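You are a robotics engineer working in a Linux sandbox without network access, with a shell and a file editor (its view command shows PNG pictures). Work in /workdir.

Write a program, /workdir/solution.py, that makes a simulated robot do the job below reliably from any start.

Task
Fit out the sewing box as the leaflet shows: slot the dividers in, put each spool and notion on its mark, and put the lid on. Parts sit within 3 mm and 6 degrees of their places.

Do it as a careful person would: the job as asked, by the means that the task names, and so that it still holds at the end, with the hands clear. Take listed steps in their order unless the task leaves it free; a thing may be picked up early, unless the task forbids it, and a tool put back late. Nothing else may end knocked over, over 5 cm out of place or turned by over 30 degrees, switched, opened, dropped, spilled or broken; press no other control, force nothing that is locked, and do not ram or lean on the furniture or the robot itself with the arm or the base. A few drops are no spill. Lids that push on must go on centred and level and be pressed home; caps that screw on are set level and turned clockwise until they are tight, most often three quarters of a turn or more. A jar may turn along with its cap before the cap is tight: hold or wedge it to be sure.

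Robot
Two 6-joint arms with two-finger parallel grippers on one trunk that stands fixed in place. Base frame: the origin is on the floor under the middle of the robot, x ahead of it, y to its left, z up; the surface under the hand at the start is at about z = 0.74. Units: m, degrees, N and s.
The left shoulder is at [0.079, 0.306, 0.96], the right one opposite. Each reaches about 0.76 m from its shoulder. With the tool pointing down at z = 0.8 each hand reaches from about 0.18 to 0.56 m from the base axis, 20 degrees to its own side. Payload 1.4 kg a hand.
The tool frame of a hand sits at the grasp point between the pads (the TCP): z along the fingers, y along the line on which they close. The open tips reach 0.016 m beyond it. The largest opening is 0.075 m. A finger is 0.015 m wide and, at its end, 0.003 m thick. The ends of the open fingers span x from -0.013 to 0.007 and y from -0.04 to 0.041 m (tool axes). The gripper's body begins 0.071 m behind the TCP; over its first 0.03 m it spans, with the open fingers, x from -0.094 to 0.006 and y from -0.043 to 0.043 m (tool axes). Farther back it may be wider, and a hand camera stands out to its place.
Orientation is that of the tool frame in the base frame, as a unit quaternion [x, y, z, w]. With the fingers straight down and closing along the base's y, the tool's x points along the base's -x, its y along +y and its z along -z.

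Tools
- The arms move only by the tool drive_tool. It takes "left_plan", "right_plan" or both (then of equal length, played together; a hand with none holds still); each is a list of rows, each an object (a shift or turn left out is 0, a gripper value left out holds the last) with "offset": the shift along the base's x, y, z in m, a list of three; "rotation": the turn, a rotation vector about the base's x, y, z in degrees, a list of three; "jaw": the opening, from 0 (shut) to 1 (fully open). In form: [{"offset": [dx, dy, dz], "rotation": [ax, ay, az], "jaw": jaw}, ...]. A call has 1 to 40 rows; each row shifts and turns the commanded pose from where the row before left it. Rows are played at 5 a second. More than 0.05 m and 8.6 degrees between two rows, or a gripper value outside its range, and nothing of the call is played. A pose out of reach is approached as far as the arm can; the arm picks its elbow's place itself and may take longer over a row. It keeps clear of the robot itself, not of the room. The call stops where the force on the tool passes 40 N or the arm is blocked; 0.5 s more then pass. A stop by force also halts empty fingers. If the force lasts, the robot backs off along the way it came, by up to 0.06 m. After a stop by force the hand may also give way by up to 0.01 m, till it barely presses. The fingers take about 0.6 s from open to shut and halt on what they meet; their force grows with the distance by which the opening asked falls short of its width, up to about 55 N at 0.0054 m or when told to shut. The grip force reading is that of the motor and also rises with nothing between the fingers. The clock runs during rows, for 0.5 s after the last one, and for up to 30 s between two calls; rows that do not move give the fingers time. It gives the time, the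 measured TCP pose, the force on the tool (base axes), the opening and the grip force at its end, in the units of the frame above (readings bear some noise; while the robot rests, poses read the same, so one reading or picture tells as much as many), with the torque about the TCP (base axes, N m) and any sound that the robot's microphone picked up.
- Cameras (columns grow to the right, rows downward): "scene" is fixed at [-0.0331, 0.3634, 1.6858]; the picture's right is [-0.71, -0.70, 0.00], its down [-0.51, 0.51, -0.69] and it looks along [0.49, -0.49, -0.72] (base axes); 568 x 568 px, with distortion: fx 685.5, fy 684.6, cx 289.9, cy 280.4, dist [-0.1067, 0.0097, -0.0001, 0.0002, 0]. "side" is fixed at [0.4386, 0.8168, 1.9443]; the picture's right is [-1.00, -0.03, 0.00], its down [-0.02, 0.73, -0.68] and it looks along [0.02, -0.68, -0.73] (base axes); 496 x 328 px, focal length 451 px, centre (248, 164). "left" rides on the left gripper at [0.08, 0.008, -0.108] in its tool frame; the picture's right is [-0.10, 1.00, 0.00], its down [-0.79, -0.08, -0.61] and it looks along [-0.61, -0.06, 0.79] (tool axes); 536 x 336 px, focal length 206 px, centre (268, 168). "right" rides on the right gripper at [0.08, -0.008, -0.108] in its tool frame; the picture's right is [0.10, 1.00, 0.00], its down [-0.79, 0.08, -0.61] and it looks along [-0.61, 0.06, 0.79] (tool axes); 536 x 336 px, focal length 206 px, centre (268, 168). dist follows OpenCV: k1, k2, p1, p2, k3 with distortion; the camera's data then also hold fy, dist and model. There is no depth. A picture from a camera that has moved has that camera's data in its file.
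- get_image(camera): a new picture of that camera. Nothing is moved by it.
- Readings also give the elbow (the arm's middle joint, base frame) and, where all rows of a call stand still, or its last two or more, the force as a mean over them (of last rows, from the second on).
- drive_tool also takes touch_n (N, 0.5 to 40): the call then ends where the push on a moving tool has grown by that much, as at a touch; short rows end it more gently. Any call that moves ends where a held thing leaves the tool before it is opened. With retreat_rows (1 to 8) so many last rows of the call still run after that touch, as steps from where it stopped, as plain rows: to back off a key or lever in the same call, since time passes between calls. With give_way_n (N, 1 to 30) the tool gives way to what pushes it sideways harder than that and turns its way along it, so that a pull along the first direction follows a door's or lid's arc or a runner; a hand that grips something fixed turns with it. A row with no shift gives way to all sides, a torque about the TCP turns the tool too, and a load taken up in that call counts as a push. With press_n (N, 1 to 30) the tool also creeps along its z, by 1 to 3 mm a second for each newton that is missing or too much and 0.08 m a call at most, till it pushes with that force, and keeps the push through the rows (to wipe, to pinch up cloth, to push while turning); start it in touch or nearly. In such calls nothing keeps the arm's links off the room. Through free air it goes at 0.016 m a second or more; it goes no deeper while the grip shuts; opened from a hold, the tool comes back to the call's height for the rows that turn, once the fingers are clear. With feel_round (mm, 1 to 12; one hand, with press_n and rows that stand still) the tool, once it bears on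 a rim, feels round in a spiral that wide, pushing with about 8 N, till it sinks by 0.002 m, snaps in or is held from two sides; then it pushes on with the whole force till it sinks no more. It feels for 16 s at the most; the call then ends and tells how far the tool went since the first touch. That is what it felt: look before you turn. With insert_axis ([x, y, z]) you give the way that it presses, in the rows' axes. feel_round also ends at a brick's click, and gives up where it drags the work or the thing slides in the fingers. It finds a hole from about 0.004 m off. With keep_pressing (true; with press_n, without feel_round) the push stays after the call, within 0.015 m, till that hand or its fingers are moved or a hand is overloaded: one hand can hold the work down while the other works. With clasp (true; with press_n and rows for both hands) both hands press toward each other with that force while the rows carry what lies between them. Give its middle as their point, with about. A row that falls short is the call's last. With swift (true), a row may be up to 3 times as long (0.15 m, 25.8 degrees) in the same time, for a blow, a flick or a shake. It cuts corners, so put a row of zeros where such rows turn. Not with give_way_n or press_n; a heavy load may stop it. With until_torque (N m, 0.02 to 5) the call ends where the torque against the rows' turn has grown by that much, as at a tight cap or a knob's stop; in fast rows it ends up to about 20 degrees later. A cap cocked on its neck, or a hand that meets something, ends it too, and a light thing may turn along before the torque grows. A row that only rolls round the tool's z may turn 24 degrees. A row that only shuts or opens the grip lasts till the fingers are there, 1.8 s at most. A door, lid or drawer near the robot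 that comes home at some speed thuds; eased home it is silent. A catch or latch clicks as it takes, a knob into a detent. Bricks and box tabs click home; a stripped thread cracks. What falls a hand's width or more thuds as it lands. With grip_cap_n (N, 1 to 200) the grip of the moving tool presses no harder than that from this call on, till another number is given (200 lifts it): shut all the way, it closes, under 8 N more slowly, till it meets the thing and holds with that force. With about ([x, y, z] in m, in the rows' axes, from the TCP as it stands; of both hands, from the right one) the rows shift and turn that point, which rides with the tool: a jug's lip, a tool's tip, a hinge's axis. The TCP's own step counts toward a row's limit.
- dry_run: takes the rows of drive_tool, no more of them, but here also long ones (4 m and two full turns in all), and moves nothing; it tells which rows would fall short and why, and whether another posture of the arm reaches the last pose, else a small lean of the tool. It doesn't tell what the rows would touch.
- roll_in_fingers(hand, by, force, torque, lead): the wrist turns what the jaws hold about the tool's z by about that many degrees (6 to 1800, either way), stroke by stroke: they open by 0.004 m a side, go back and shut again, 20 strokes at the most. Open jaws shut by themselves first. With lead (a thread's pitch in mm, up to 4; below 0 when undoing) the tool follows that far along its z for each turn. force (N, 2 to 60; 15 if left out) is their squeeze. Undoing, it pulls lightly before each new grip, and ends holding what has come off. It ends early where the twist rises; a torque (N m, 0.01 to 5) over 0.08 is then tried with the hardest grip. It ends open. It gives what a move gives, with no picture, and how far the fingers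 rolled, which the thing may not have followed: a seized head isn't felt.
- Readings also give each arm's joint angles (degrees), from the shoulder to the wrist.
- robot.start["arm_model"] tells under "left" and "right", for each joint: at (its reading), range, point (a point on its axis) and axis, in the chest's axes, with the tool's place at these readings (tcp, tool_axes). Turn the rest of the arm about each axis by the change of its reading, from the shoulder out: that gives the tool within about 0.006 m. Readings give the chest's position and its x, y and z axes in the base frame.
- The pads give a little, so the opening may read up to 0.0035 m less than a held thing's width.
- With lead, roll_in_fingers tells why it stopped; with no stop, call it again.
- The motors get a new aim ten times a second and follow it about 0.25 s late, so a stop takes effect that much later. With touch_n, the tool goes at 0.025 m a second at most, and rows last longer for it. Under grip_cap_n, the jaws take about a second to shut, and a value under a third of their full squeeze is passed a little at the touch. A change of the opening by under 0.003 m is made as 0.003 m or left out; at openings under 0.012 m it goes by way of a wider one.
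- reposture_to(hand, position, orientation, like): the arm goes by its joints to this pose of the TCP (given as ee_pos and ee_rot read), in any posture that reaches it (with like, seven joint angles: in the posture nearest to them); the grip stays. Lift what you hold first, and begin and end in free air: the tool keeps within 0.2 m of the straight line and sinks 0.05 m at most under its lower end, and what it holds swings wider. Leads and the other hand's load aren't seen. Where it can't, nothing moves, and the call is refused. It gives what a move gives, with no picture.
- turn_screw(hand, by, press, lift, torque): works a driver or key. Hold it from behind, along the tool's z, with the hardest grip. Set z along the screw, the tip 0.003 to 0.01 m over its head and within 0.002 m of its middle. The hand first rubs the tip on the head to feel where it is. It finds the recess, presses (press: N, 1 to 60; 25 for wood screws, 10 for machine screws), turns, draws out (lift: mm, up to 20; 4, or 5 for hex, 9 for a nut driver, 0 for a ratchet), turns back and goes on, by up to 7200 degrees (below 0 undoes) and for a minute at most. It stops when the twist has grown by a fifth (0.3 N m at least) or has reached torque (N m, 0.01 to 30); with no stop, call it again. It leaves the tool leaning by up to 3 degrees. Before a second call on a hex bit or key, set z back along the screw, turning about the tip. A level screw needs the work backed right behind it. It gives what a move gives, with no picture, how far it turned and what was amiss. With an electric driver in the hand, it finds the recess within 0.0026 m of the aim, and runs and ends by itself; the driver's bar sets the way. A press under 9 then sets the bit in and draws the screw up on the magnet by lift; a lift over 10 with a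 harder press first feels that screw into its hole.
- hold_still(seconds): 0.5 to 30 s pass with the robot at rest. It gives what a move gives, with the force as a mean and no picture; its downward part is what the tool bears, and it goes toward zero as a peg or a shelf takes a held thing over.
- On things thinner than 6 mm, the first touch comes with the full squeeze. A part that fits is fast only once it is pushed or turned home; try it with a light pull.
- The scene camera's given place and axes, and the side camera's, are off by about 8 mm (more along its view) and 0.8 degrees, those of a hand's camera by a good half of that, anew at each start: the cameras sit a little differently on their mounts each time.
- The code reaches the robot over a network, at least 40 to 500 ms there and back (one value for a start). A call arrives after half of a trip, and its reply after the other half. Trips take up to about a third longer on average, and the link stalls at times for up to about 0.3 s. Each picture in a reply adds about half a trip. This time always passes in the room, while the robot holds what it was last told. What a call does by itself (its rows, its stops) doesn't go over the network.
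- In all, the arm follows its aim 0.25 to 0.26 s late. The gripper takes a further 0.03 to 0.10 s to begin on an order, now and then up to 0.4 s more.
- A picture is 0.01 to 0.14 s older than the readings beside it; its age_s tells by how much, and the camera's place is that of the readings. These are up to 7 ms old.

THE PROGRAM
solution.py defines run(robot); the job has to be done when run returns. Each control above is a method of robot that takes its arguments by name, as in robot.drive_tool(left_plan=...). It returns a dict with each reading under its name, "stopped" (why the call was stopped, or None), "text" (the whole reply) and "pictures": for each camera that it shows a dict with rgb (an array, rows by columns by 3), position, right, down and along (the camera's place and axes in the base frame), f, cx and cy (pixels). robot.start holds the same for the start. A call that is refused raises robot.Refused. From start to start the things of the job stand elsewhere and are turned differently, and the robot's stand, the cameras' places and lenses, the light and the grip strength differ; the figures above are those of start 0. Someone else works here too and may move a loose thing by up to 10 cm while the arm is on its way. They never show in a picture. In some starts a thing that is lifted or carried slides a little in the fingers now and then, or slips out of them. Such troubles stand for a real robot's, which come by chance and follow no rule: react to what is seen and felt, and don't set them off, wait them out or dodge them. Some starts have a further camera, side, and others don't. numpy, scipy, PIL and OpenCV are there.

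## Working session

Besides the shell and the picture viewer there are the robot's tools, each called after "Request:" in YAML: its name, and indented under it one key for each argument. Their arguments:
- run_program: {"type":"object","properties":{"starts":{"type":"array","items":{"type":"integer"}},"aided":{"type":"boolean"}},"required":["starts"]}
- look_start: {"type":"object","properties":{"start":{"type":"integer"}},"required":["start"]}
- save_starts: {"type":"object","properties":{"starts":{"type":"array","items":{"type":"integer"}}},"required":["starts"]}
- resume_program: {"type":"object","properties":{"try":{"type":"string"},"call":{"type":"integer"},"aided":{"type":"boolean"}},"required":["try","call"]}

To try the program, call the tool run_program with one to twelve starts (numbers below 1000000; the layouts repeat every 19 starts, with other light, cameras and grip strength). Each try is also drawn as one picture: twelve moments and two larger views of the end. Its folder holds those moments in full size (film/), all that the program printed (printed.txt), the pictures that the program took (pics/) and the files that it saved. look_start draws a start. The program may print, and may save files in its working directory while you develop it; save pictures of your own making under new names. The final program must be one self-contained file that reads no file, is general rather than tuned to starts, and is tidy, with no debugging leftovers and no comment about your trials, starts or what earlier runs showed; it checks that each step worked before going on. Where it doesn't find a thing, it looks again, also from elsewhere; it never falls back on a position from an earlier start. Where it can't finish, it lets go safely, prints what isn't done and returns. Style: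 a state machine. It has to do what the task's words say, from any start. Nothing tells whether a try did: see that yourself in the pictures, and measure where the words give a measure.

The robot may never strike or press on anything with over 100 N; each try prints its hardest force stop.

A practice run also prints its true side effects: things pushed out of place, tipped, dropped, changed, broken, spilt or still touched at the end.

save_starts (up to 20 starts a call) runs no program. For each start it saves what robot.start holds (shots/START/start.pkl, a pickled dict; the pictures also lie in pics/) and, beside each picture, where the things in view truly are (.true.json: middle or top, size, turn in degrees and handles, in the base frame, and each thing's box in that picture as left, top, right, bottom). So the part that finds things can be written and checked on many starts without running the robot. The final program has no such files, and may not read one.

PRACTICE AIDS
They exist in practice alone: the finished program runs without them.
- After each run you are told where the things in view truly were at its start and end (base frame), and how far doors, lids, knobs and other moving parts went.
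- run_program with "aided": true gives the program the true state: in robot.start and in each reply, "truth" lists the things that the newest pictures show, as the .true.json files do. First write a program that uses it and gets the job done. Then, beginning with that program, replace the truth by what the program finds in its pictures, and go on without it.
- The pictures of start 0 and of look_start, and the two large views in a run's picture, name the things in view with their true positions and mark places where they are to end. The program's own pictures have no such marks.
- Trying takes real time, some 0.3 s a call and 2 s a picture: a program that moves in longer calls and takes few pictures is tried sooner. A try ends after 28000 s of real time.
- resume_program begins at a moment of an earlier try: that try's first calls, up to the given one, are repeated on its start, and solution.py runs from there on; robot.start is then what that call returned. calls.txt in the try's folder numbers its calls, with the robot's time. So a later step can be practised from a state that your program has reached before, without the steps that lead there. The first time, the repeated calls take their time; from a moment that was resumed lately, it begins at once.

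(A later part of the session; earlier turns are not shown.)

View /workdir/v/a.png

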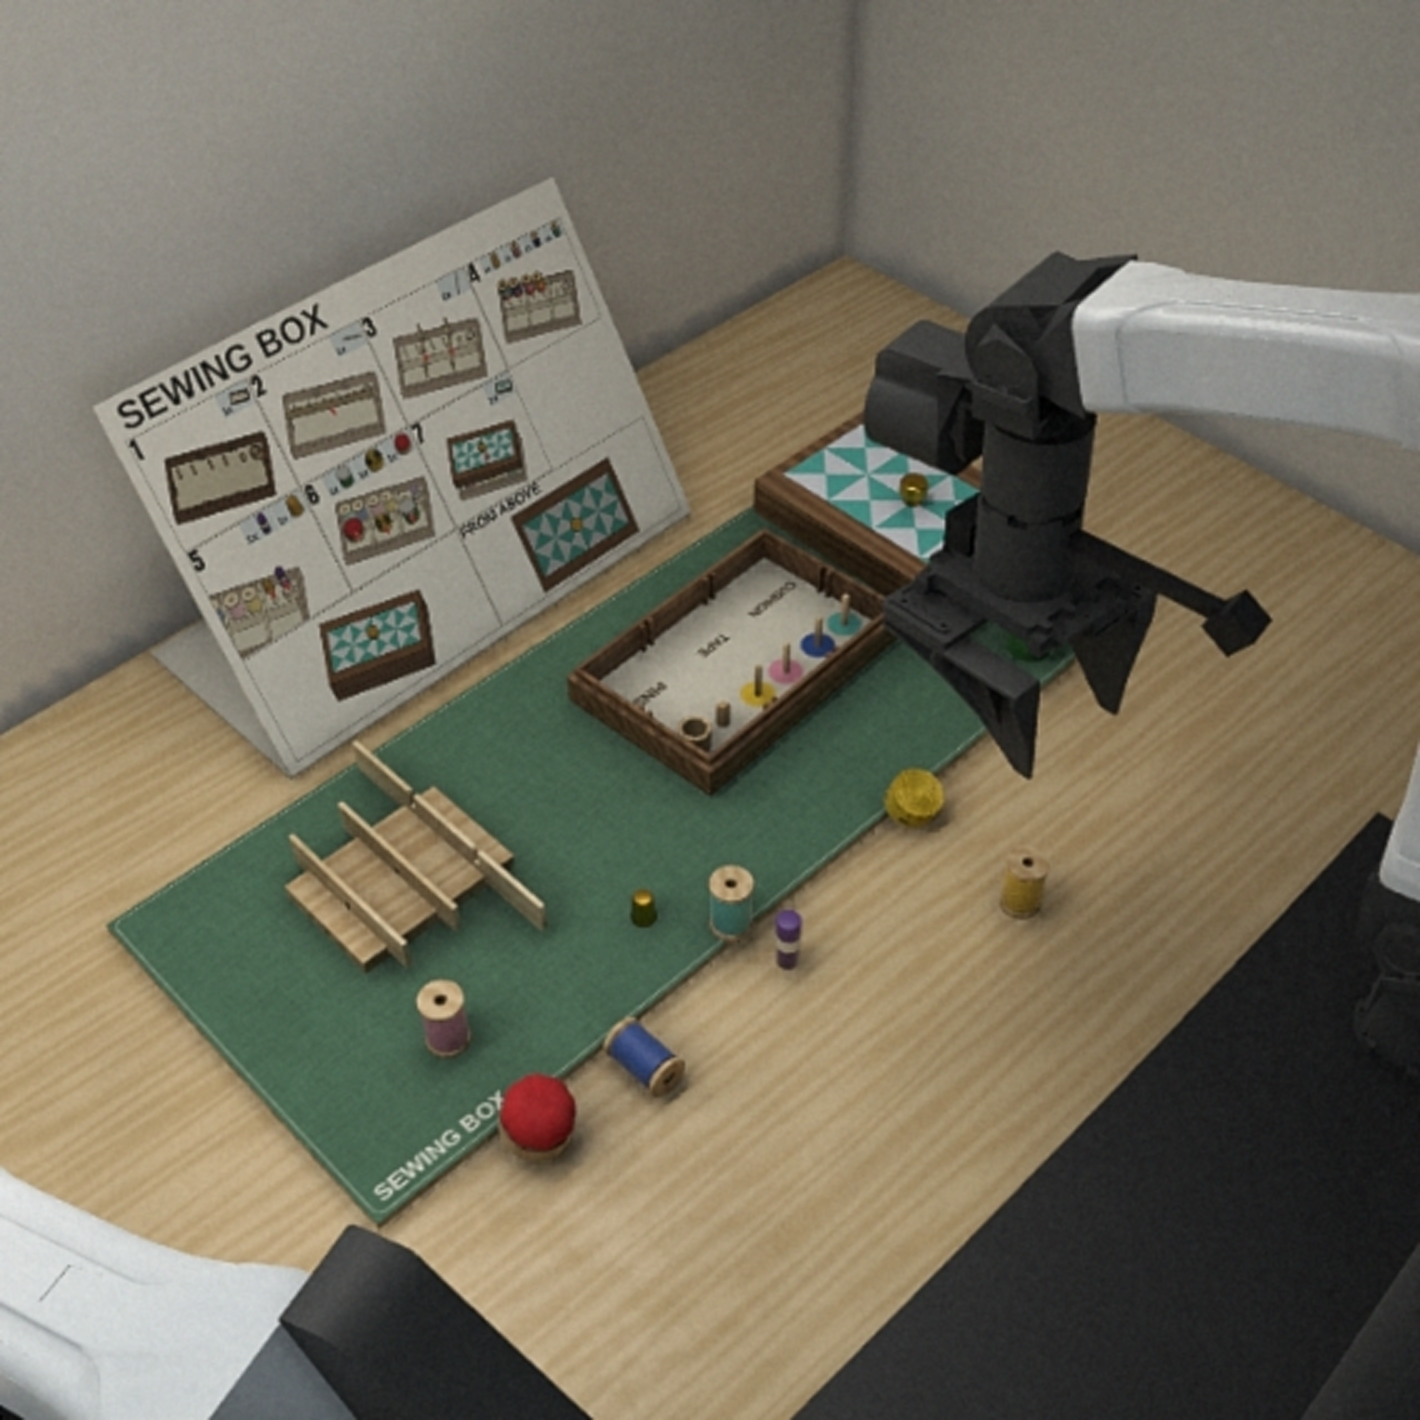

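View /workdir/v/b.png

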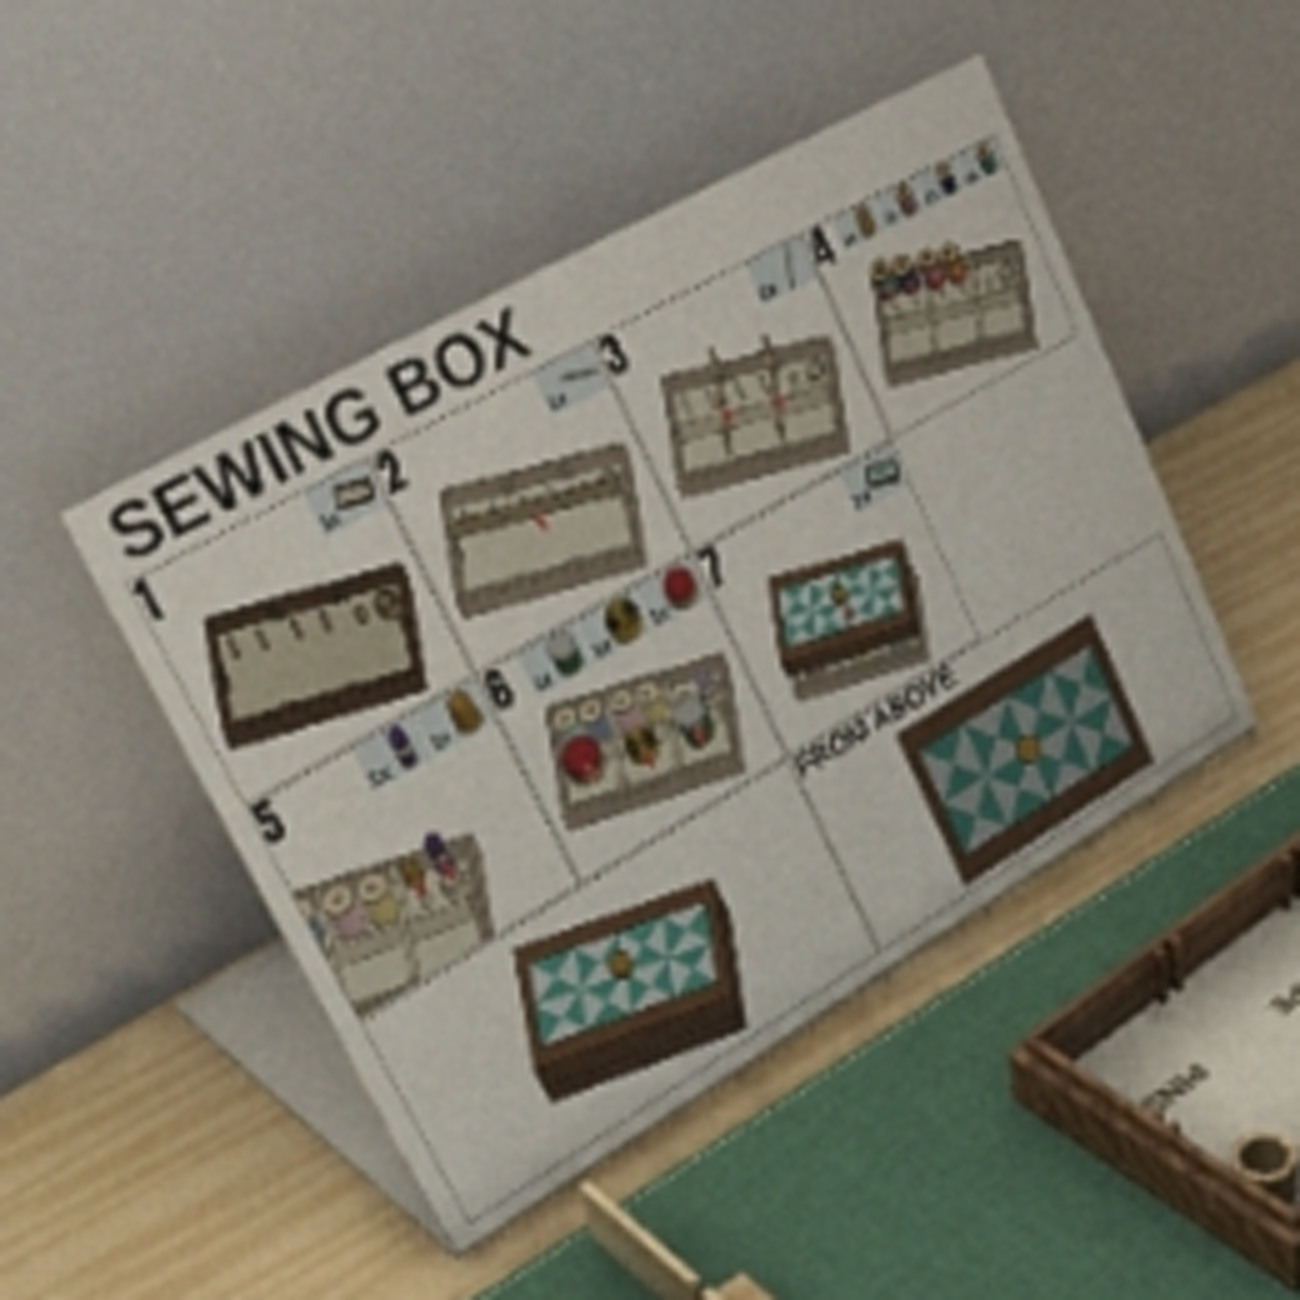

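```bash
cd /workdir; python3 -c "
import json,glob,pickle
for s in range(19):
    th={}
    for f in sorted(glob.glob(f'shots/{s}/pics/*.true.json')):
        for t in json.load(open(f))['things']:
            th[(t['name'],tuple(t['centre']))]=t
    st=pickle.load(open(f'shots/{s}/start.pkl','rb'))
    print('---',s,list(st['pictures']),st['left_ee_pos'],st['right_ee_pos'],st['chest position'],st['pictures']['scene']['position'],st['pictures']['scene']['rgb'].shape,st['pictures']['left']['rgb'].shape,st['pictures']['left']['f'])
    for t in th.values(): print('  ',t['name'].ljust(24),t['centre'],t['size'],t['yaw'],t['tilt'],t['foot_top_z'], {k:v for k,v in t.items() if k not in ('name','centre','size','yaw','tilt','foot_top_z','box')} or '')
" > v/all.txt; head -c 29000 v/all.txt
```

```text
--- 0 ['scene', 'right', 'left', 'side'] [0.3036, 0.3866, 0.9672] [0.3003, -0.2574, 0.97] [-0.0001, 0.0001, 0.9601] [-0.0331  0.3634  1.6858] (568, 568, 3) (336, 536, 3) 206.4
   sewing box               [0.622, -0.313, 0.766] [0.226, 0.146, 0.036] 93.0 0 [0.748, 0.784] 
   long divider             [0.638, -0.04, 0.766] [0.209, 0.004, 0.028] 0.0 0 [0.752, 0.78] 
   short divider            [0.638, 0.002, 0.766] [0.129, 0.004, 0.028] 0.0 0 [0.752, 0.78] 
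   short divider            [0.638, 0.044, 0.766] [0.129, 0.004, 0.028] 0.0 0 [0.752, 0.78] 
   teal wooden spool        [0.452, -0.135, 0.77] [0.028, 0.028, 0.045] 177.0 0 [0.748, 0.793] 
   blue wooden spool        [0.414, -0.019, 0.754] [0.028, 0.028, 0.045] 90.0 90 [0.735, 0.773] 
   pink wooden spool        [0.515, 0.059, 0.77] [0.028, 0.028, 0.045] -110.0 0 [0.748, 0.793] 
   yellow wooden spool      [0.328, -0.293, 0.762] [0.028, 0.028, 0.045] 59.0 0 [0.74, 0.785] 
   brass thimble            [0.498, -0.097, 0.76] [0.018, 0.018, 0.024] -151.0 0 [0.748, 0.772] 
   needle case              [0.408, -0.144, 0.763] [0.017, 0.017, 0.047] 60.0 0 [0.74, 0.787] 
   red pincushion           [0.424, 0.06, 0.765] [0.047, 0.047, 0.042] 82.0 13 [0.738, 0.792] 
   rolled measuring tape    [0.435, -0.303, 0.755] [0.038, 0.038, 0.019] -90.0 19 [0.74, 0.77] 
   safety pin tin           [0.477, -0.492, 0.769] [0.04, 0.04, 0.043] 65.0 0 [0.748, 0.791] 
   sewing box lid           [0.633, -0.528, 0.776] [0.226, 0.146, 0.057] 0.0 0 [0.748, 0.805] 
   caddy                    [0.51, 0.556, 0.771] [0.25, 0.315, 0.062] -90.0 0 [0.74, 0.802] 
   green project board      [0.598, -0.228, 0.744] [0.8, 0.31, 0.008] -90.0 0 [0.74, 0.748] 
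--- 1 ['scene', 'right', 'left', 'side'] [0.2697, 0.4544, 0.9695] [0.3116, -0.1182, 0.9696] [-0.0, -0.0002, 0.9601] [0.7533 0.4422 1.7456] (568, 568, 3) (336, 536, 3) 206.4
   sewing box               [0.585, -0.075, 0.766] [0.226, 0.146, 0.036] 98.0 0 [0.748, 0.784] 
   long divider             [0.588, 0.16, 0.766] [0.209, 0.004, 0.028] 0.0 0 [0.752, 0.78] 
   short divider            [0.588, 0.202, 0.766] [0.129, 0.004, 0.028] 0.0 0 [0.752, 0.78] 
   short divider            [0.588, 0.244, 0.766] [0.129, 0.004, 0.028] 0.0 0 [0.752, 0.78] 
   teal wooden spool        [0.343, -0.183, 0.762] [0.028, 0.028, 0.045] 175.0 0 [0.74, 0.785] 
   blue wooden spool        [0.466, 0.28, 0.77] [0.028, 0.028, 0.045] 16.0 0 [0.748, 0.793] 
   pink wooden spool        [0.313, 0.098, 0.762] [0.028, 0.028, 0.045] 116.0 0 [0.74, 0.785] 
   yellow wooden spool      [0.41, -0.114, 0.77] [0.028, 0.028, 0.045] -134.0 0 [0.748, 0.793] 
   brass thimble            [0.421, 0.065, 0.76] [0.018, 0.018, 0.024] 135.0 0 [0.748, 0.772] 
   needle case              [0.429, -0.234, 0.771] [0.017, 0.017, 0.047] -165.0 0 [0.748, 0.795] 
   red pincushion           [0.372, 0.296, 0.765] [0.047, 0.047, 0.042] -157.0 12 [0.738, 0.792] 
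   rolled measuring tape    [0.366, 0.033, 0.749] [0.038, 0.038, 0.019] 88.0 0 [0.74, 0.759] 
   safety pin tin           [0.312, -0.099, 0.761] [0.04, 0.04, 0.043] 32.0 0 [0.74, 0.783] 
   sewing box lid           [0.591, -0.35, 0.776] [0.226, 0.146, 0.057] -105.0 0 [0.748, 0.805] 
   green project board      [0.548, -0.028, 0.744] [0.8, 0.31, 0.008] -90.0 0 [0.74, 0.748] 
   caddy                    [0.46, 0.756, 0.771] [0.25, 0.315, 0.062] -90.0 0 [0.74, 0.802] 
--- 2 ['scene', 'right', 'left', 'side'] [0.2645, 0.4563, 0.9663] [0.3084, -0.1277, 0.9708] [-0.0001, 0.0001, 0.9601] [0.5813 0.6726 1.646 ] (568, 568, 3) (336, 536, 3) 206.4
   sewing box               [0.588, -0.128, 0.766] [0.226, 0.146, 0.036] -90.0 0 [0.748, 0.784] 
   long divider             [0.588, 0.06, 0.766] [0.209, 0.004, 0.028] 0.0 0 [0.752, 0.78] 
   short divider            [0.588, 0.102, 0.766] [0.129, 0.004, 0.028] 0.0 0 [0.752, 0.78] 
   short divider            [0.588, 0.144, 0.766] [0.129, 0.004, 0.028] 0.0 0 [0.752, 0.78] 
   teal wooden spool        [0.329, -0.16, 0.762] [0.028, 0.028, 0.045] 108.0 0 [0.74, 0.785] 
   blue wooden spool        [0.344, 0.256, 0.762] [0.028, 0.028, 0.045] 148.0 0 [0.74, 0.785] 
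   pink wooden spool        [0.481, 0.259, 0.77] [0.028, 0.028, 0.045] 70.0 0 [0.748, 0.793] 
   yellow wooden spool      [0.484, -0.106, 0.77] [0.028, 0.028, 0.045] -110.0 0 [0.748, 0.793] 
   brass thimble            [0.456, -0.339, 0.76] [0.018, 0.018, 0.024] -2.0 0 [0.748, 0.772] 
   needle case              [0.486, 0.105, 0.771] [0.017, 0.017, 0.047] -145.0 0 [0.748, 0.795] 
   red pincushion           [0.414, 0.157, 0.769] [0.047, 0.047, 0.042] 30.0 0 [0.748, 0.79] 
   rolled measuring tape    [0.389, -0.162, 0.757] [0.038, 0.038, 0.019] 152.0 25 [0.737, 0.776] 
   safety pin tin           [0.407, -0.342, 0.769] [0.04, 0.04, 0.043] -118.0 0 [0.748, 0.791] 
   sewing box lid           [0.626, -0.499, 0.775] [0.226, 0.146, 0.057] -175.0 3 [0.74, 0.81] 
   green project board      [0.548, -0.128, 0.744] [0.8, 0.31, 0.008] -90.0 0 [0.74, 0.748] 
   caddy                    [0.46, 0.656, 0.771] [0.25, 0.315, 0.062] -90.0 0 [0.74, 0.802] 
--- 3 ['scene', 'right', 'left', 'side'] [0.3003, 0.4013, 0.9656] [0.2078, -0.5108, 1.0207] [0.0, 0.0002, 0.9601] [-0.9311  1.2557  2.1871] (568, 568, 3) (336, 536, 3) 206.4
   sewing box               [0.638, -0.228, 0.766] [0.226, 0.146, 0.036] -90.0 0 [0.748, 0.784] 
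   long divider             [0.638, -0.04, 0.766] [0.209, 0.004, 0.028] 0.0 0 [0.752, 0.78] 
   short divider            [0.638, 0.002, 0.766] [0.129, 0.004, 0.028] 0.0 0 [0.752, 0.78] 
   short divider            [0.638, 0.044, 0.766] [0.129, 0.004, 0.028] 0.0 0 [0.752, 0.78] 
   teal wooden spool        [0.465, -0.265, 0.77] [0.028, 0.028, 0.045] 31.0 0 [0.748, 0.793] 
   blue wooden spool        [0.386, -0.237, 0.762] [0.028, 0.028, 0.045] 41.0 0 [0.74, 0.785] 
   pink wooden spool        [0.416, 0.159, 0.754] [0.028, 0.028, 0.045] 92.0 90 [0.74, 0.768] 
   yellow wooden spool      [0.407, 0.099, 0.754] [0.028, 0.028, 0.045] -86.0 90 [0.735, 0.773] 
   brass thimble            [0.384, -0.328, 0.752] [0.018, 0.018, 0.024] -94.0 0 [0.74, 0.764] 
   needle case              [0.388, -0.293, 0.763] [0.017, 0.017, 0.047] 162.0 0 [0.74, 0.787] 
   red pincushion           [0.453, -0.068, 0.769] [0.047, 0.047, 0.042] 127.0 0 [0.748, 0.79] 
   rolled measuring tape    [0.427, -0.463, 0.754] [0.038, 0.038, 0.019] -22.0 14 [0.739, 0.769] 
   safety pin tin           [0.474, -0.386, 0.769] [0.04, 0.04, 0.043] 89.0 0 [0.748, 0.791] 
   sewing box lid           [0.651, -0.607, 0.776] [0.226, 0.146, 0.057] 135.0 0 [0.748, 0.805] 
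   caddy                    [0.51, 0.556, 0.771] [0.25, 0.315, 0.062] -90.0 0 [0.74, 0.802] 
--- 4 ['scene', 'right', 'left', 'side'] [0.2725, 0.0268, 0.9926] [0.3155, -0.2366, 0.9946] [0.0, 0.0002, 0.9599] [0.5822 0.5125 1.5736] (568, 568, 3) (336, 536, 3) 206.4
   sewing box               [0.588, -0.178, 0.766] [0.226, 0.146, 0.036] -90.0 0 [0.748, 0.784] 
   long divider             [0.588, 0.01, 0.766] [0.209, 0.004, 0.028] 0.0 0 [0.752, 0.78] 
   short divider            [0.588, 0.052, 0.766] [0.129, 0.004, 0.028] 0.0 0 [0.752, 0.78] 
   short divider            [0.588, 0.094, 0.766] [0.129, 0.004, 0.028] 0.0 0 [0.752, 0.78] 
   teal wooden spool        [0.472, -0.153, 0.77] [0.028, 0.028, 0.045] -140.0 0 [0.748, 0.793] 
   blue wooden spool        [0.364, 0.186, 0.754] [0.028, 0.028, 0.045] -2.0 90 [0.74, 0.768] 
   pink wooden spool        [0.491, 0.158, 0.77] [0.028, 0.028, 0.045] 68.0 0 [0.748, 0.793] 
   yellow wooden spool      [0.356, -0.106, 0.762] [0.028, 0.028, 0.045] -33.0 0 [0.74, 0.785] 
   brass thimble            [0.403, -0.22, 0.76] [0.018, 0.018, 0.024] -167.0 0 [0.748, 0.772] 
   needle case              [0.418, -0.444, 0.771] [0.017, 0.017, 0.047] 162.0 0 [0.748, 0.795] 
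   red pincushion           [0.278, -0.147, 0.761] [0.047, 0.047, 0.042] 167.0 0 [0.74, 0.782] 
   rolled measuring tape    [0.48, -0.209, 0.757] [0.038, 0.038, 0.019] 11.0 0 [0.748, 0.767] 
   safety pin tin           [0.294, -0.25, 0.761] [0.04, 0.04, 0.043] -156.0 0 [0.74, 0.783] 
   sewing box lid           [0.667, -0.537, 0.774] [0.226, 0.146, 0.057] -161.0 3 [0.74, 0.809] 
   green project board      [0.548, -0.178, 0.744] [0.8, 0.31, 0.008] -90.0 0 [0.74, 0.748] 
   divider holder           [0.588, 0.052, 0.754] [0.13, 0.09, 0.013] -90.0 0 [0.748, 0.761] 
--- 5 ['scene', 'right', 'left', 'side'] [0.2823, 0.4304, 0.9659] [0.3165, -0.2356, 1.0254] [-0.0002, 0.0001, 0.96] [-0.0319  0.3878  1.7591] (568, 568, 3) (336, 536, 3) 206.4
   sewing box               [0.588, -0.128, 0.766] [0.226, 0.146, 0.036] -90.0 0 [0.748, 0.784] 
   long divider             [0.588, 0.06, 0.766] [0.209, 0.004, 0.028] 0.0 0 [0.752, 0.78] 
   short divider            [0.588, 0.102, 0.766] [0.129, 0.004, 0.028] 0.0 0 [0.752, 0.78] 
   short divider            [0.588, 0.144, 0.766] [0.129, 0.004, 0.028] 0.0 0 [0.752, 0.78] 
   teal wooden spool        [0.443, 0.147, 0.77] [0.028, 0.028, 0.045] -52.0 0 [0.748, 0.793] 
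   blue wooden spool        [0.479, 0.288, 0.762] [0.028, 0.028, 0.045] -4.0 0 [0.74, 0.785] 
   pink wooden spool        [0.348, 0.053, 0.762] [0.028, 0.028, 0.045] 164.0 0 [0.74, 0.785] 
   yellow wooden spool      [0.487, 0.005, 0.77] [0.028, 0.028, 0.045] 93.0 0 [0.748, 0.793] 
   brass thimble            [0.357, 0.136, 0.752] [0.018, 0.018, 0.024] -92.0 0 [0.74, 0.764] 
   needle case              [0.291, -0.063, 0.763] [0.017, 0.017, 0.047] -70.0 0 [0.74, 0.787] 
   red pincushion           [0.483, 0.217, 0.769] [0.047, 0.047, 0.042] -90.0 0 [0.748, 0.79] 
   rolled measuring tape    [0.338, -0.181, 0.749] [0.038, 0.038, 0.019] -61.0 0 [0.74, 0.759] 
   safety pin tin           [0.419, -0.297, 0.769] [0.04, 0.04, 0.043] 58.0 0 [0.748, 0.791] 
   sewing box lid           [0.576, -0.454, 0.776] [0.226, 0.146, 0.057] 110.0 0 [0.748, 0.805] 
   green project board      [0.548, -0.128, 0.744] [0.8, 0.31, 0.008] -90.0 0 [0.74, 0.748] 
   caddy                    [0.46, 0.656, 0.771] [0.25, 0.315, 0.062] -90.0 0 [0.74, 0.802] 
--- 6 ['scene', 'right', 'left', 'side'] [0.311, 0.1209, 0.97] [0.3026, -0.1383, 0.971] [-0.0001, -0.0001, 0.96] [0.7064 0.4572 1.5472] (568, 568, 3) (336, 536, 3) 206.4
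   sewing box               [0.647, -0.21, 0.766] [0.226, 0.146, 0.036] 66.0 0 [0.748, 0.784] 
   long divider             [0.638, 0.01, 0.766] [0.209, 0.004, 0.028] 0.0 0 [0.752, 0.78] 
   short divider            [0.638, 0.052, 0.766] [0.129, 0.004, 0.028] 0.0 0 [0.752, 0.78] 
   short divider            [0.638, 0.094, 0.766] [0.129, 0.004, 0.028] 0.0 0 [0.752, 0.78] 
   teal wooden spool        [0.409, 0.091, 0.754] [0.028, 0.028, 0.045] -94.0 90 [0.74, 0.768] 
   blue wooden spool        [0.41, 0.147, 0.754] [0.028, 0.028, 0.045] -85.0 90 [0.735, 0.773] 
   pink wooden spool        [0.408, 0.02, 0.762] [0.028, 0.028, 0.045] 39.0 0 [0.74, 0.785] 
   yellow wooden spool      [0.369, -0.097, 0.762] [0.028, 0.028, 0.045] -5.0 0 [0.74, 0.785] 
   brass thimble            [0.398, -0.333, 0.752] [0.018, 0.018, 0.024] 83.0 0 [0.74, 0.764] 
   needle case              [0.536, 0.095, 0.771] [0.017, 0.017, 0.047] 151.0 0 [0.748, 0.795] 
   red pincushion           [0.48, -0.103, 0.769] [0.047, 0.047, 0.042] -167.0 0 [0.748, 0.79] 
   rolled measuring tape    [0.454, -0.418, 0.757] [0.038, 0.038, 0.019] 90.0 0 [0.748, 0.767] 
   safety pin tin           [0.39, -0.176, 0.761] [0.04, 0.04, 0.043] -141.0 0 [0.74, 0.783] 
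   sewing box lid           [0.636, -0.538, 0.776] [0.226, 0.146, 0.057] 163.0 0 [0.748, 0.805] 
   green project board      [0.598, -0.178, 0.744] [0.8, 0.31, 0.008] -90.0 0 [0.74, 0.748] 
   divider holder           [0.638, 0.052, 0.754] [0.13, 0.09, 0.013] -90.0 0 [0.748, 0.761] 
--- 7 ['scene', 'right', 'left', 'side'] [0.2843, 0.4288, 0.9667] [0.2953, -0.1534, 1.0072] [0.0, 0.0, 0.9599] [0.3748 0.7312 1.607 ] (568, 568, 3) (336, 536, 3) 206.4
   sewing box               [0.638, -0.128, 0.766] [0.226, 0.146, 0.036] -90.0 0 [0.748, 0.784] 
   long divider             [0.638, 0.06, 0.766] [0.209, 0.004, 0.028] 0.0 0 [0.752, 0.78] 
   short divider            [0.638, 0.102, 0.766] [0.129, 0.004, 0.028] 0.0 0 [0.752, 0.78] 
   short divider            [0.638, 0.144, 0.766] [0.129, 0.004, 0.028] 0.0 0 [0.752, 0.78] 
   teal wooden spool        [0.527, -0.214, 0.77] [0.028, 0.028, 0.045] -69.0 0 [0.748, 0.793] 
   blue wooden spool        [0.449, 0.145, 0.77] [0.028, 0.028, 0.045] 106.0 0 [0.748, 0.793] 
   pink wooden spool        [0.352, -0.035, 0.762] [0.028, 0.028, 0.045] -82.0 0 [0.74, 0.785] 
   yellow wooden spool      [0.477, 0.039, 0.77] [0.028, 0.028, 0.045] -47.0 0 [0.748, 0.793] 
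   brass thimble            [0.413, -0.029, 0.752] [0.018, 0.018, 0.024] -97.0 0 [0.74, 0.764] 
   needle case              [0.409, -0.243, 0.763] [0.017, 0.017, 0.047] 156.0 0 [0.74, 0.787] 
   red pincushion           [0.531, 0.27, 0.769] [0.047, 0.047, 0.042] 117.0 0 [0.748, 0.79] 
   rolled measuring tape    [0.348, -0.158, 0.749] [0.038, 0.038, 0.019] 62.0 0 [0.74, 0.759] 
   safety pin tin           [0.427, -0.111, 0.766] [0.04, 0.04, 0.043] 120.0 17 [0.737, 0.794] 
   sewing box lid           [0.647, -0.467, 0.776] [0.226, 0.146, 0.057] 166.0 0 [0.748, 0.805] 
   green project board      [0.598, -0.128, 0.744] [0.8, 0.31, 0.008] -90.0 0 [0.74, 0.748] 
   caddy                    [0.51, 0.656, 0.771] [0.25, 0.315, 0.062] -90.0 0 [0.74, 0.802] 
--- 8 ['scene', 'right', 'left', 'side'] [0.2724, 0.4515, 0.9681] [0.3442, -0.193, 0.9683] [-0.0001, -0.0, 0.9601] [0.7279 0.9651 1.7472] (568, 568, 3) (336, 536, 3) 206.4
   sewing box               [0.588, -0.078, 0.766] [0.226, 0.146, 0.036] -90.0 0 [0.748, 0.784] 
   long divider             [0.588, 0.11, 0.766] [0.209, 0.004, 0.028] 0.0 0 [0.752, 0.78] 
   short divider            [0.588, 0.152, 0.766] [0.129, 0.004, 0.028] 0.0 0 [0.752, 0.78] 
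   short divider            [0.588, 0.194, 0.766] [0.129, 0.004, 0.028] 0.0 0 [0.752, 0.78] 
   teal wooden spool        [0.425, -0.051, 0.77] [0.028, 0.028, 0.045] -177.0 0 [0.748, 0.793] 
   blue wooden spool        [0.471, 0.174, 0.77] [0.028, 0.028, 0.045] 59.0 0 [0.748, 0.793] 
   pink wooden spool        [0.302, 0.117, 0.762] [0.028, 0.028, 0.045] 154.0 0 [0.74, 0.785] 
   yellow wooden spool      [0.476, -0.1, 0.77] [0.028, 0.028, 0.045] 146.0 0 [0.748, 0.793] 
   brass thimble            [0.424, 0.248, 0.76] [0.018, 0.018, 0.024] -161.0 0 [0.748, 0.772] 
   needle case              [0.403, -0.092, 0.771] [0.017, 0.017, 0.047] 115.0 0 [0.748, 0.795] 
   red pincushion           [0.492, 0.339, 0.765] [0.047, 0.047, 0.042] 170.0 15 [0.738, 0.793] 
   rolled measuring tape    [0.41, -0.149, 0.757] [0.038, 0.038, 0.019] 42.0 0 [0.748, 0.767] 
   safety pin tin           [0.438, -0.229, 0.769] [0.04, 0.04, 0.043] -54.0 0 [0.748, 0.791] 
   sewing box lid           [0.496, -0.384, 0.776] [0.226, 0.146, 0.057] -176.0 0 [0.748, 0.805] 
   green project board      [0.548, -0.078, 0.744] [0.8, 0.31, 0.008] -90.0 0 [0.74, 0.748] 
   caddy                    [0.46, 0.706, 0.771] [0.25, 0.315, 0.062] -90.0 0 [0.74, 0.802] 
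--- 9 ['scene', 'right', 'left', 'side'] [0.3014, 0.1403, 1.0006] [0.2525, -0.1019, 1.0118] [0.0001, 0.0, 0.96] [0.5112 0.4855 1.6742] (568, 568, 3) (336, 536, 3) 206.4
   sewing box               [0.588, -0.028, 0.766] [0.226, 0.146, 0.036] -90.0 0 [0.748, 0.784] 
   long divider             [0.588, 0.16, 0.766] [0.209, 0.004, 0.028] 0.0 0 [0.752, 0.78] 
   short divider            [0.588, 0.202, 0.766] [0.129, 0.004, 0.028] 0.0 0 [0.752, 0.78] 
   short divider            [0.588, 0.244, 0.766] [0.129, 0.004, 0.028] 0.0 0 [0.752, 0.78] 
   teal wooden spool        [0.362, 0.144, 0.762] [0.028, 0.028, 0.045] 100.0 0 [0.74, 0.785] 
   blue wooden spool        [0.393, 0.036, 0.77] [0.028, 0.028, 0.045] -57.0 0 [0.748, 0.793] 
   pink wooden spool        [0.471, 0.072, 0.77] [0.028, 0.028, 0.045] -28.0 0 [0.748, 0.793] 
   yellow wooden spool      [0.476, 0.321, 0.77] [0.028, 0.028, 0.045] 168.0 0 [0.748, 0.793] 
   brass thimble            [0.475, 0.011, 0.76] [0.018, 0.018, 0.024] 158.0 0 [0.748, 0.772] 
   needle case              [0.482, -0.192, 0.771] [0.017, 0.017, 0.047] -113.0 0 [0.748, 0.795] 
   red pincushion           [0.37, 0.297, 0.765] [0.047, 0.047, 0.042] 54.0 12 [0.737, 0.792] 
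   rolled measuring tape    [0.273, 0.082, 0.749] [0.038, 0.038, 0.019] 141.0 0 [0.74, 0.759] 
   safety pin tin           [0.363, -0.061, 0.761] [0.04, 0.04, 0.043] 118.0 0 [0.74, 0.783] 
   sewing box lid           [0.581, -0.389, 0.776] [0.226, 0.146, 0.057] 20.0 0 [0.748, 0.805] 
   divider holder           [0.588, 0.202, 0.754] [0.13, 0.09, 0.013] -90.0 0 [0.748, 0.761] 
   green project board      [0.548, -0.028, 0.744] [0.8, 0.31, 0.008] -90.0 0 [0.74, 0.748] 
--- 10 ['scene', 'right', 'left', 'side'] [0.2878, 0.42, 0.9681] [0.3413, -0.1968, 0.9693] [-0.0002, 0.0, 0.9601] [0.1452 0.4671 1.7221] (568, 568, 3) (336, 536, 3) 206.4
   sewing box               [0.6, -0.142, 0.766] [0.226, 0.146, 0.036] 96.0 0 [0.748, 0.784] 
   long divider             [0.588, 0.06, 0.766] [0.209, 0.004, 0.028] 0.0 0 [0.752, 0.78] 
   short divider            [0.588, 0.102, 0.766] [0.129, 0.004, 0.028] 0.0 0 [0.752, 0.78] 
   short divider            [0.588, 0.144, 0.766] [0.129, 0.004, 0.028] 0.0 0 [0.752, 0.78] 
   teal wooden spool        [0.458, -0.017, 0.77] [0.028, 0.028, 0.045] -104.0 0 [0.748, 0.793] 
   blue wooden spool        [0.26, 0.011, 0.762] [0.028, 0.028, 0.045] 84.0 0 [0.74, 0.785] 
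   pink wooden spool        [0.447, 0.043, 0.77] [0.028, 0.028, 0.045] 136.0 0 [0.748, 0.793] 
   yellow wooden spool      [0.338, -0.204, 0.762] [0.028, 0.028, 0.045] 133.0 0 [0.74, 0.785] 
   brass thimble            [0.402, -0.311, 0.76] [0.018, 0.018, 0.024] 140.0 0 [0.748, 0.772] 
   needle case              [0.451, -0.22, 0.771] [0.017, 0.017, 0.047] 25.0 0 [0.748, 0.795] 
   red pincushion           [0.403, 0.205, 0.769] [0.047, 0.047, 0.042] -76.0 0 [0.748, 0.79] 
   rolled measuring tape    [0.386, -0.042, 0.755] [0.038, 0.038, 0.019] -131.0 20 [0.737, 0.774] 
   safety pin tin           [0.491, -0.309, 0.769] [0.04, 0.04, 0.043] 171.0 0 [0.748, 0.791] 
   sewing box lid           [0.596, -0.509, 0.776] [0.226, 0.146, 0.057] 82.0 0 [0.748, 0.805] 
   green project board      [0.548, -0.128, 0.744] [0.8, 0.31, 0.008] -90.0 0 [0.74, 0.748] 
   caddy                    [0.46, 0.656, 0.771] [0.25, 0.315, 0.062] -90.0 0 [0.74, 0.802] 
--- 11 ['scene', 'right', 'left', 'side'] [0.2868, 0.424, 0.9667] [0.3141, -0.2387, 1.0056] [0.0001, 0.0001, 0.9599] [0.8131 0.7258 1.4918] (568, 568, 3) (336, 536, 3) 206.4
   sewing box               [0.628, -0.217, 0.766] [0.226, 0.146, 0.036] -95.0 0 [0.748, 0.784] 
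   long divider             [0.588, 0.06, 0.766] [0.209, 0.004, 0.028] 0.0 0 [0.752, 0.78] 
   short divider            [0.588, 0.102, 0.766] [0.129, 0.004, 0.028] 0.0 0 [0.752, 0.78] 
   short divider            [0.588, 0.144, 0.766] [0.129, 0.004, 0.028] 0.0 0 [0.752, 0.78] 
   teal wooden spool        [0.489, -0.033, 0.77] [0.028, 0.028, 0.045] -117.0 0 [0.748, 0.793] 
   blue wooden spool        [0.342, -0.044, 0.762] [0.028, 0.028, 0.045] -54.0 0 [0.74, 0.785] 
   pink wooden spool        [0.465, 0.301, 0.762] [0.028, 0.028, 0.045] 97.0 0 [0.74, 0.785] 
   yellow wooden spool      [0.329, -0.12, 0.762] [0.028, 0.028, 0.045] 38.0 0 [0.74, 0.785] 
   brass thimble            [0.432, 0.131, 0.76] [0.018, 0.018, 0.024] -132.0 0 [0.748, 0.772] 
   needle case              [0.343, -0.23, 0.763] [0.017, 0.017, 0.047] 84.0 0 [0.74, 0.787] 
   red pincushion           [0.415, 0.039, 0.769] [0.047, 0.047, 0.042] -171.0 0 [0.748, 0.79] 
   rolled measuring tape    [0.473, -0.172, 0.757] [0.038, 0.038, 0.019] -123.0 0 [0.748, 0.767] 
   safety pin tin           [0.431, -0.336, 0.769] [0.04, 0.04, 0.043] -105.0 0 [0.748, 0.791] 
   sewing box lid           [0.627, -0.492, 0.775] [0.226, 0.146, 0.057] 15.0 3 [0.74, 0.809] 
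   green project board      [0.548, -0.128, 0.744] [0.8, 0.31, 0.008] -90.0 0 [0.74, 0.748] 
   caddy                    [0.46, 0.656, 0.771] [0.25, 0.315, 0.062] -90.0 0 [0.74, 0.802] 
--- 12 ['scene', 'right', 'left', 'side'] [0.3037, 0.1382, 0.9698] [0.3034, -0.1372, 0.9694] [0.0, -0.0, 0.96] [0.8254 0.6196 1.9742] (568, 568, 3) (336, 536, 3) 206.4
   sewing box               [0.583, -0.142, 0.766] [0.226, 0.146, 0.036] 81.0 0 [0.748, 0.784] 
   long divider             [0.588, 0.16, 0.766] [0.209, 0.004, 0.028] 0.0 0 [0.752, 0.78] 
   short divider            [0.588, 0.202, 0.766] [0.129, 0.004, 0.028] 0.0 0 [0.752, 0.78] 
   short divider            [0.588, 0.244, 0.766] [0.129, 0.004, 0.028] 0.0 0 [0.752, 0.78] 
   teal wooden spool        [0.4, -0.114, 0.77] [0.028, 0.028, 0.045] -1.0 0 [0.748, 0.793] 
   blue wooden spool        [0.488, 0.035, 0.77] [0.028, 0.028, 0.045] 0.0 0 [0.748, 0.793] 
   pink wooden spool        [0.361, 0.217, 0.754] [0.028, 0.028, 0.045] 88.0 90 [0.74, 0.768] 
   yellow wooden spool      [0.445, -0.061, 0.77] [0.028, 0.028, 0.045] 25.0 0 [0.748, 0.793] 
   brass thimble            [0.332, -0.002, 0.752] [0.018, 0.018, 0.024] 120.0 0 [0.74, 0.764] 
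   needle case              [0.35, -0.181, 0.763] [0.017, 0.017, 0.047] -112.0 0 [0.74, 0.787] 
   red pincushion           [0.457, 0.353, 0.769] [0.047, 0.047, 0.042] 31.0 0 [0.748, 0.79] 
   rolled measuring tape    [0.282, -0.104, 0.749] [0.038, 0.038, 0.019] 121.0 0 [0.74, 0.759] 
   safety pin tin           [0.333, 0.115, 0.761] [0.04, 0.04, 0.043] 169.0 0 [0.74, 0.783] 
   sewing box lid           [0.543, -0.399, 0.776] [0.226, 0.146, 0.057] 7.0 0 [0.748, 0.805] 
   green project board      [0.548, -0.028, 0.744] [0.8, 0.31, 0.008] -90.0 0 [0.74, 0.748] 
   divider holder           [0.588, 0.202, 0.754] [0.13, 0.09, 0.013] -90.0 0 [0.748, 0.761] 
--- 13 ['scene', 'right', 'left', 'side'] [0.3055, 0.3793, 0.9677] [0.2821, -0.2758, 0.9895] [-0.0001, -0.0, 0.9599] [0.2626 0.5617 1.6447] (568, 568, 3) (336, 536, 3) 206.4
   sewing box               [0.64, -0.299, 0.766] [0.226, 0.146, 0.036] 91.0 0 [0.748, 0.784] 
   long divider             [0.638, -0.04, 0.766] [0.209, 0.004, 0.028] 0.0 0 [0.752, 0.78] 
   short divider            [0.638, 0.002, 0.766] [0.129, 0.004, 0.028] 0.0 0 [0.752, 0.78] 
   short divider            [0.638, 0.044, 0.766] [0.129, 0.004, 0.028] 0.0 0 [0.752, 0.78] 
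   teal wooden spool        [0.402, -0.004, 0.754] [0.028, 0.028, 0.045] -83.0 90 [0.735, 0.773] 
   blue wooden spool        [0.341, -0.177, 0.762] [0.028, 0.028, 0.045] 143.0 0 [0.74, 0.785] 
   pink wooden spool        [0.467, 0.078, 0.77] [0.028, 0.028, 0.045] -132.0 0 [0.748, 0.793] 
   yellow wooden spool      [0.542, 0.2, 0.754] [0.028, 0.028, 0.045] -8.0 90 [0.735, 0.773] 
   brass thimble            [0.397, -0.169, 0.752] [0.018, 0.018, 0.024] 68.0 0 [0.74, 0.764] 
   needle case              [0.413, -0.329, 0.763] [0.017, 0.017, 0.047] 53.0 0 [0.74, 0.787] 
   red pincushion           [0.514, -0.107, 0.769] [0.047, 0.047, 0.042] 128.0 0 [0.748, 0.79] 
   rolled measuring tape    [0.416, -0.244, 0.749] [0.038, 0.038, 0.019] 78.0 0 [0.74, 0.759] 
   safety pin tin           [0.449, -0.456, 0.769] [0.04, 0.04, 0.043] 2.0 0 [0.748, 0.791] 
   sewing box lid           [0.592, -0.585, 0.776] [0.226, 0.146, 0.057] -105.0 0 [0.748, 0.805] 
   caddy                    [0.51, 0.556, 0.771] [0.25, 0.315, 0.062] -90.0 0 [0.74, 0.802] 
   green project board      [0.598, -0.228, 0.744] [0.8, 0.31, 0.008] -90.0 0 [0.74, 0.748] 
--- 14 ['scene', 'right', 'left', 'side'] [0.2717, 0.4493, 0.9676] [0.3044, -0.1324, 0.9679] [0.0002, -0.0, 0.9599] [0.7667 0.7165 1.4649] (568, 568, 3) (336, 536, 3) 206.4
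   sewing box               [0.591, -0.108, 0.766] [0.226, 0.146, 0.036] -90.0 0 [0.748, 0.784] 
   long divider             [0.59, 0.08, 0.766] [0.209, 0.004, 0.028] 0.0 0 [0.752, 0.78] 
   short divider            [0.59, 0.122, 0.766] [0.129, 0.004, 0.028] 0.0 0 [0.752, 0.78] 
   short divider            [0.59, 0.164, 0.766] [0.129, 0.004, 0.028] 0.0 0 [0.752, 0.78] 
   teal wooden spool        [0.35, -0.178, 0.762] [0.028, 0.028, 0.045] 131.0 0 [0.74, 0.785] 
   blue wooden spool        [0.468, 0.174, 0.77] [0.028, 0.028, 0.045] 151.0 0 [0.748, 0.793] 
   pink wooden spool        [0.263, 0.086, 0.762] [0.028, 0.028, 0.045] -100.0 0 [0.74, 0.785] 
   yellow wooden spool      [0.404, 0.006, 0.77] [0.028, 0.028, 0.045] 163.0 0 [0.748, 0.793] 
   brass thimble            [0.348, -0.095, 0.752] [0.018, 0.018, 0.024] 113.0 0 [0.74, 0.764] 
   needle case              [0.488, -0.004, 0.771] [0.017, 0.017, 0.047] -173.0 0 [0.748, 0.795] 
   red pincushion           [0.381, 0.123, 0.766] [0.047, 0.047, 0.042] 102.0 17 [0.738, 0.794] 
   rolled measuring tape    [0.291, -0.171, 0.749] [0.038, 0.038, 0.019] 87.0 0 [0.74, 0.759] 
   safety pin tin           [0.438, -0.225, 0.769] [0.04, 0.04, 0.043] -24.0 0 [0.748, 0.791] 
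   sewing box lid           [0.504, -0.455, 0.776] [0.226, 0.146, 0.057] -171.0 0 [0.748, 0.805] 
   green project board      [0.551, -0.108, 0.744] [0.8, 0.31, 0.008] -90.0 0 [0.74, 0.748] 
   caddy                    [0.46, 0.656, 0.771] [0.25, 0.315, 0.062] -90.0 0 [0.74, 0.802] 
--- 15 ['scene', 'right', 'left', 'side'] [0.3011, 0.1453, 0.9688] [0.2925, -0.1603, 1.0225] [0.0001, 0.0, 0.9602] [0.8042 0.363  1.7395] (568, 568, 3) (336, 536, 3) 206.4
   sewing box               [0.638, -0.128, 0.766] [0.226, 0.146, 0.036] -90.0 0 [0.748, 0.784] 
   long divider             [0.638, 0.06, 0.766] [0.209, 0.004, 0.028] 0.0 0 [0.752, 0.78] 
   short divider            [0.638, 0.102, 0.766] [0.129, 0.004, 0.028] 0.0 0 [0.752, 0.78] 
   short divider            [0.638, 0.144, 0.766] [0.129, 0.004, 0.028] 0.0 0 [0.752, 0.78] 
   teal wooden spool        [0.415, -0.28, 0.762] [0.028, 0.028, 0.045] 53.0 0 [0.74, 0.785] 
   blue wooden spool        [0.5, 0.31, 0.754] [0.028, 0.028, 0.045] -172.0 90 [0.735, 0.773] 
   pink wooden spool        [0.459, 0.072, 0.77] [0.028, 0.028, 0.045] -113.0 0 [0.748, 0.793] 
   yellow wooden spool      [0.32, 0.022, 0.762] [0.028, 0.028, 0.045] 169.0 0 [0.74, 0.785] 
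   brass thimble            [0.52, 0.025, 0.76] [0.018, 0.018, 0.024] 78.0 0 [0.748, 0.772] 
   needle case              [0.391, 0.06, 0.763] [0.017, 0.017, 0.047] -131.0 0 [0.74, 0.787] 
   red pincushion           [0.49, 0.22, 0.769] [0.047, 0.047, 0.042] 36.0 0 [0.748, 0.79] 
   rolled measuring tape    [0.433, -0.094, 0.755] [0.038, 0.038, 0.019] -115.0 18 [0.738, 0.772] 
   safety pin tin           [0.422, -0.025, 0.765] [0.04, 0.04, 0.043] -135.0 14 [0.737, 0.793] 
   sewing box lid           [0.626, -0.484, 0.776] [0.226, 0.146, 0.057] -25.0 0 [0.748, 0.805] 
   divider holder           [0.638, 0.102, 0.754] [0.13, 0.09, 0.013] -90.0 0 [0.748, 0.761] 
   green project board      [0.598, -0.128, 0.744] [0.8, 0.31, 0.008] -90.0 0 [0.74, 0.748] 
--- 16 ['scene', 'right', 'left', 'side'] [0.2931, 0.415, 0.9685] [0.279, -0.1836, 1.0059] [0.0001, 0.0, 0.9599] [0.6947 0.6215 1.5778] (568, 568, 3) (336, 536, 3) 206.4
   sewing box               [0.589, -0.121, 0.766] [0.226, 0.146, 0.036] -91.0 0 [0.748, 0.784] 
   long divider             [0.592, 0.067, 0.766] [0.209, 0.004, 0.028] -1.0 0 [0.752, 0.78] 
   short divider            [0.593, 0.109, 0.766] [0.129, 0.004, 0.028] -1.0 0 [0.752, 0.78] 
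   short divider            [0.593, 0.151, 0.766] [0.129, 0.004, 0.028] -1.0 0 [0.752, 0.78] 
   teal wooden spool        [0.434, 0.08, 0.77] [0.028, 0.028, 0.045] 149.0 0 [0.748, 0.793] 
   blue wooden spool        [0.413, 0.01, 0.77] [0.028, 0.028, 0.045] -77.0 0 [0.748, 0.793] 
   pink wooden spool        [0.453, -0.16, 0.77] [0.028, 0.028, 0.045] 24.0 0 [0.748, 0.793] 
   yellow wooden spool      [0.33, -0.124, 0.762] [0.028, 0.028, 0.045] 97.0 0 [0.74, 0.785] 
   brass thimble            [0.491, -0.077, 0.76] [0.018, 0.018, 0.024] -160.0 0 [0.748, 0.772] 
   needle case              [0.371, -0.059, 0.748] [0.017, 0.017, 0.047] 90.0 89 [0.738, 0.758] 
   red pincushion           [0.436, 0.257, 0.769] [0.047, 0.047, 0.042] 75.0 0 [0.748, 0.79] 
   rolled measuring tape    [0.389, -0.177, 0.757] [0.038, 0.038, 0.019] 28.0 25 [0.737, 0.776] 
   safety pin tin           [0.349, -0.363, 0.759] [0.04, 0.04, 0.043] -96.0 89 [0.736, 0.782] 
   sewing box lid           [0.542, -0.49, 0.776] [0.226, 0.146, 0.057] 98.0 0 [0.748, 0.805] 
   green project board      [0.549, -0.121, 0.744] [0.8, 0.31, 0.008] -91.0 0 [0.74, 0.748] 
   caddy                    [0.46, 0.656, 0.771] [0.25, 0.315, 0.062] -90.0 0 [0.74, 0.802] 
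--- 17 ['scene', 'right', 'left', 'side'] [0.2971, 0.4001, 0.9681] [0.3062, -0.2487, 1.0259] [-0.0002, -0.0001, 0.9601] [0.4079 0.6645 1.6077] (568, 568, 3) (336, 536, 3) 206.4
   sewing box               [0.637, -0.139, 0.766] [0.226, 0.146, 0.036] -172.0 0 [0.748, 0.784] 
   long divider             [0.638, 0.01, 0.766] [0.209, 0.004, 0.028] 0.0 0 [0.752, 0.78] 
   short divider            [
```

```bash
cd /workdir; python3 -c "
import cv2,numpy as np
for k,rng in enumerate([range(1,7),range(7,13),range(13,19)]):
    ims=[cv2.resize(cv2.imread(f'shots/{s}/pics/000_scene.png'),(600,600)) for s in rng]
    for s,i in zip(rng,ims): cv2.putText(i,str(s),(5,25),0,1,(0,0,255),2)
    cv2.imwrite(f'v/m{k}.png',np.vstack([np.hstack(ims[:3]),np.hstack(ims[3:])]))
"
```

```text
(no output)
```

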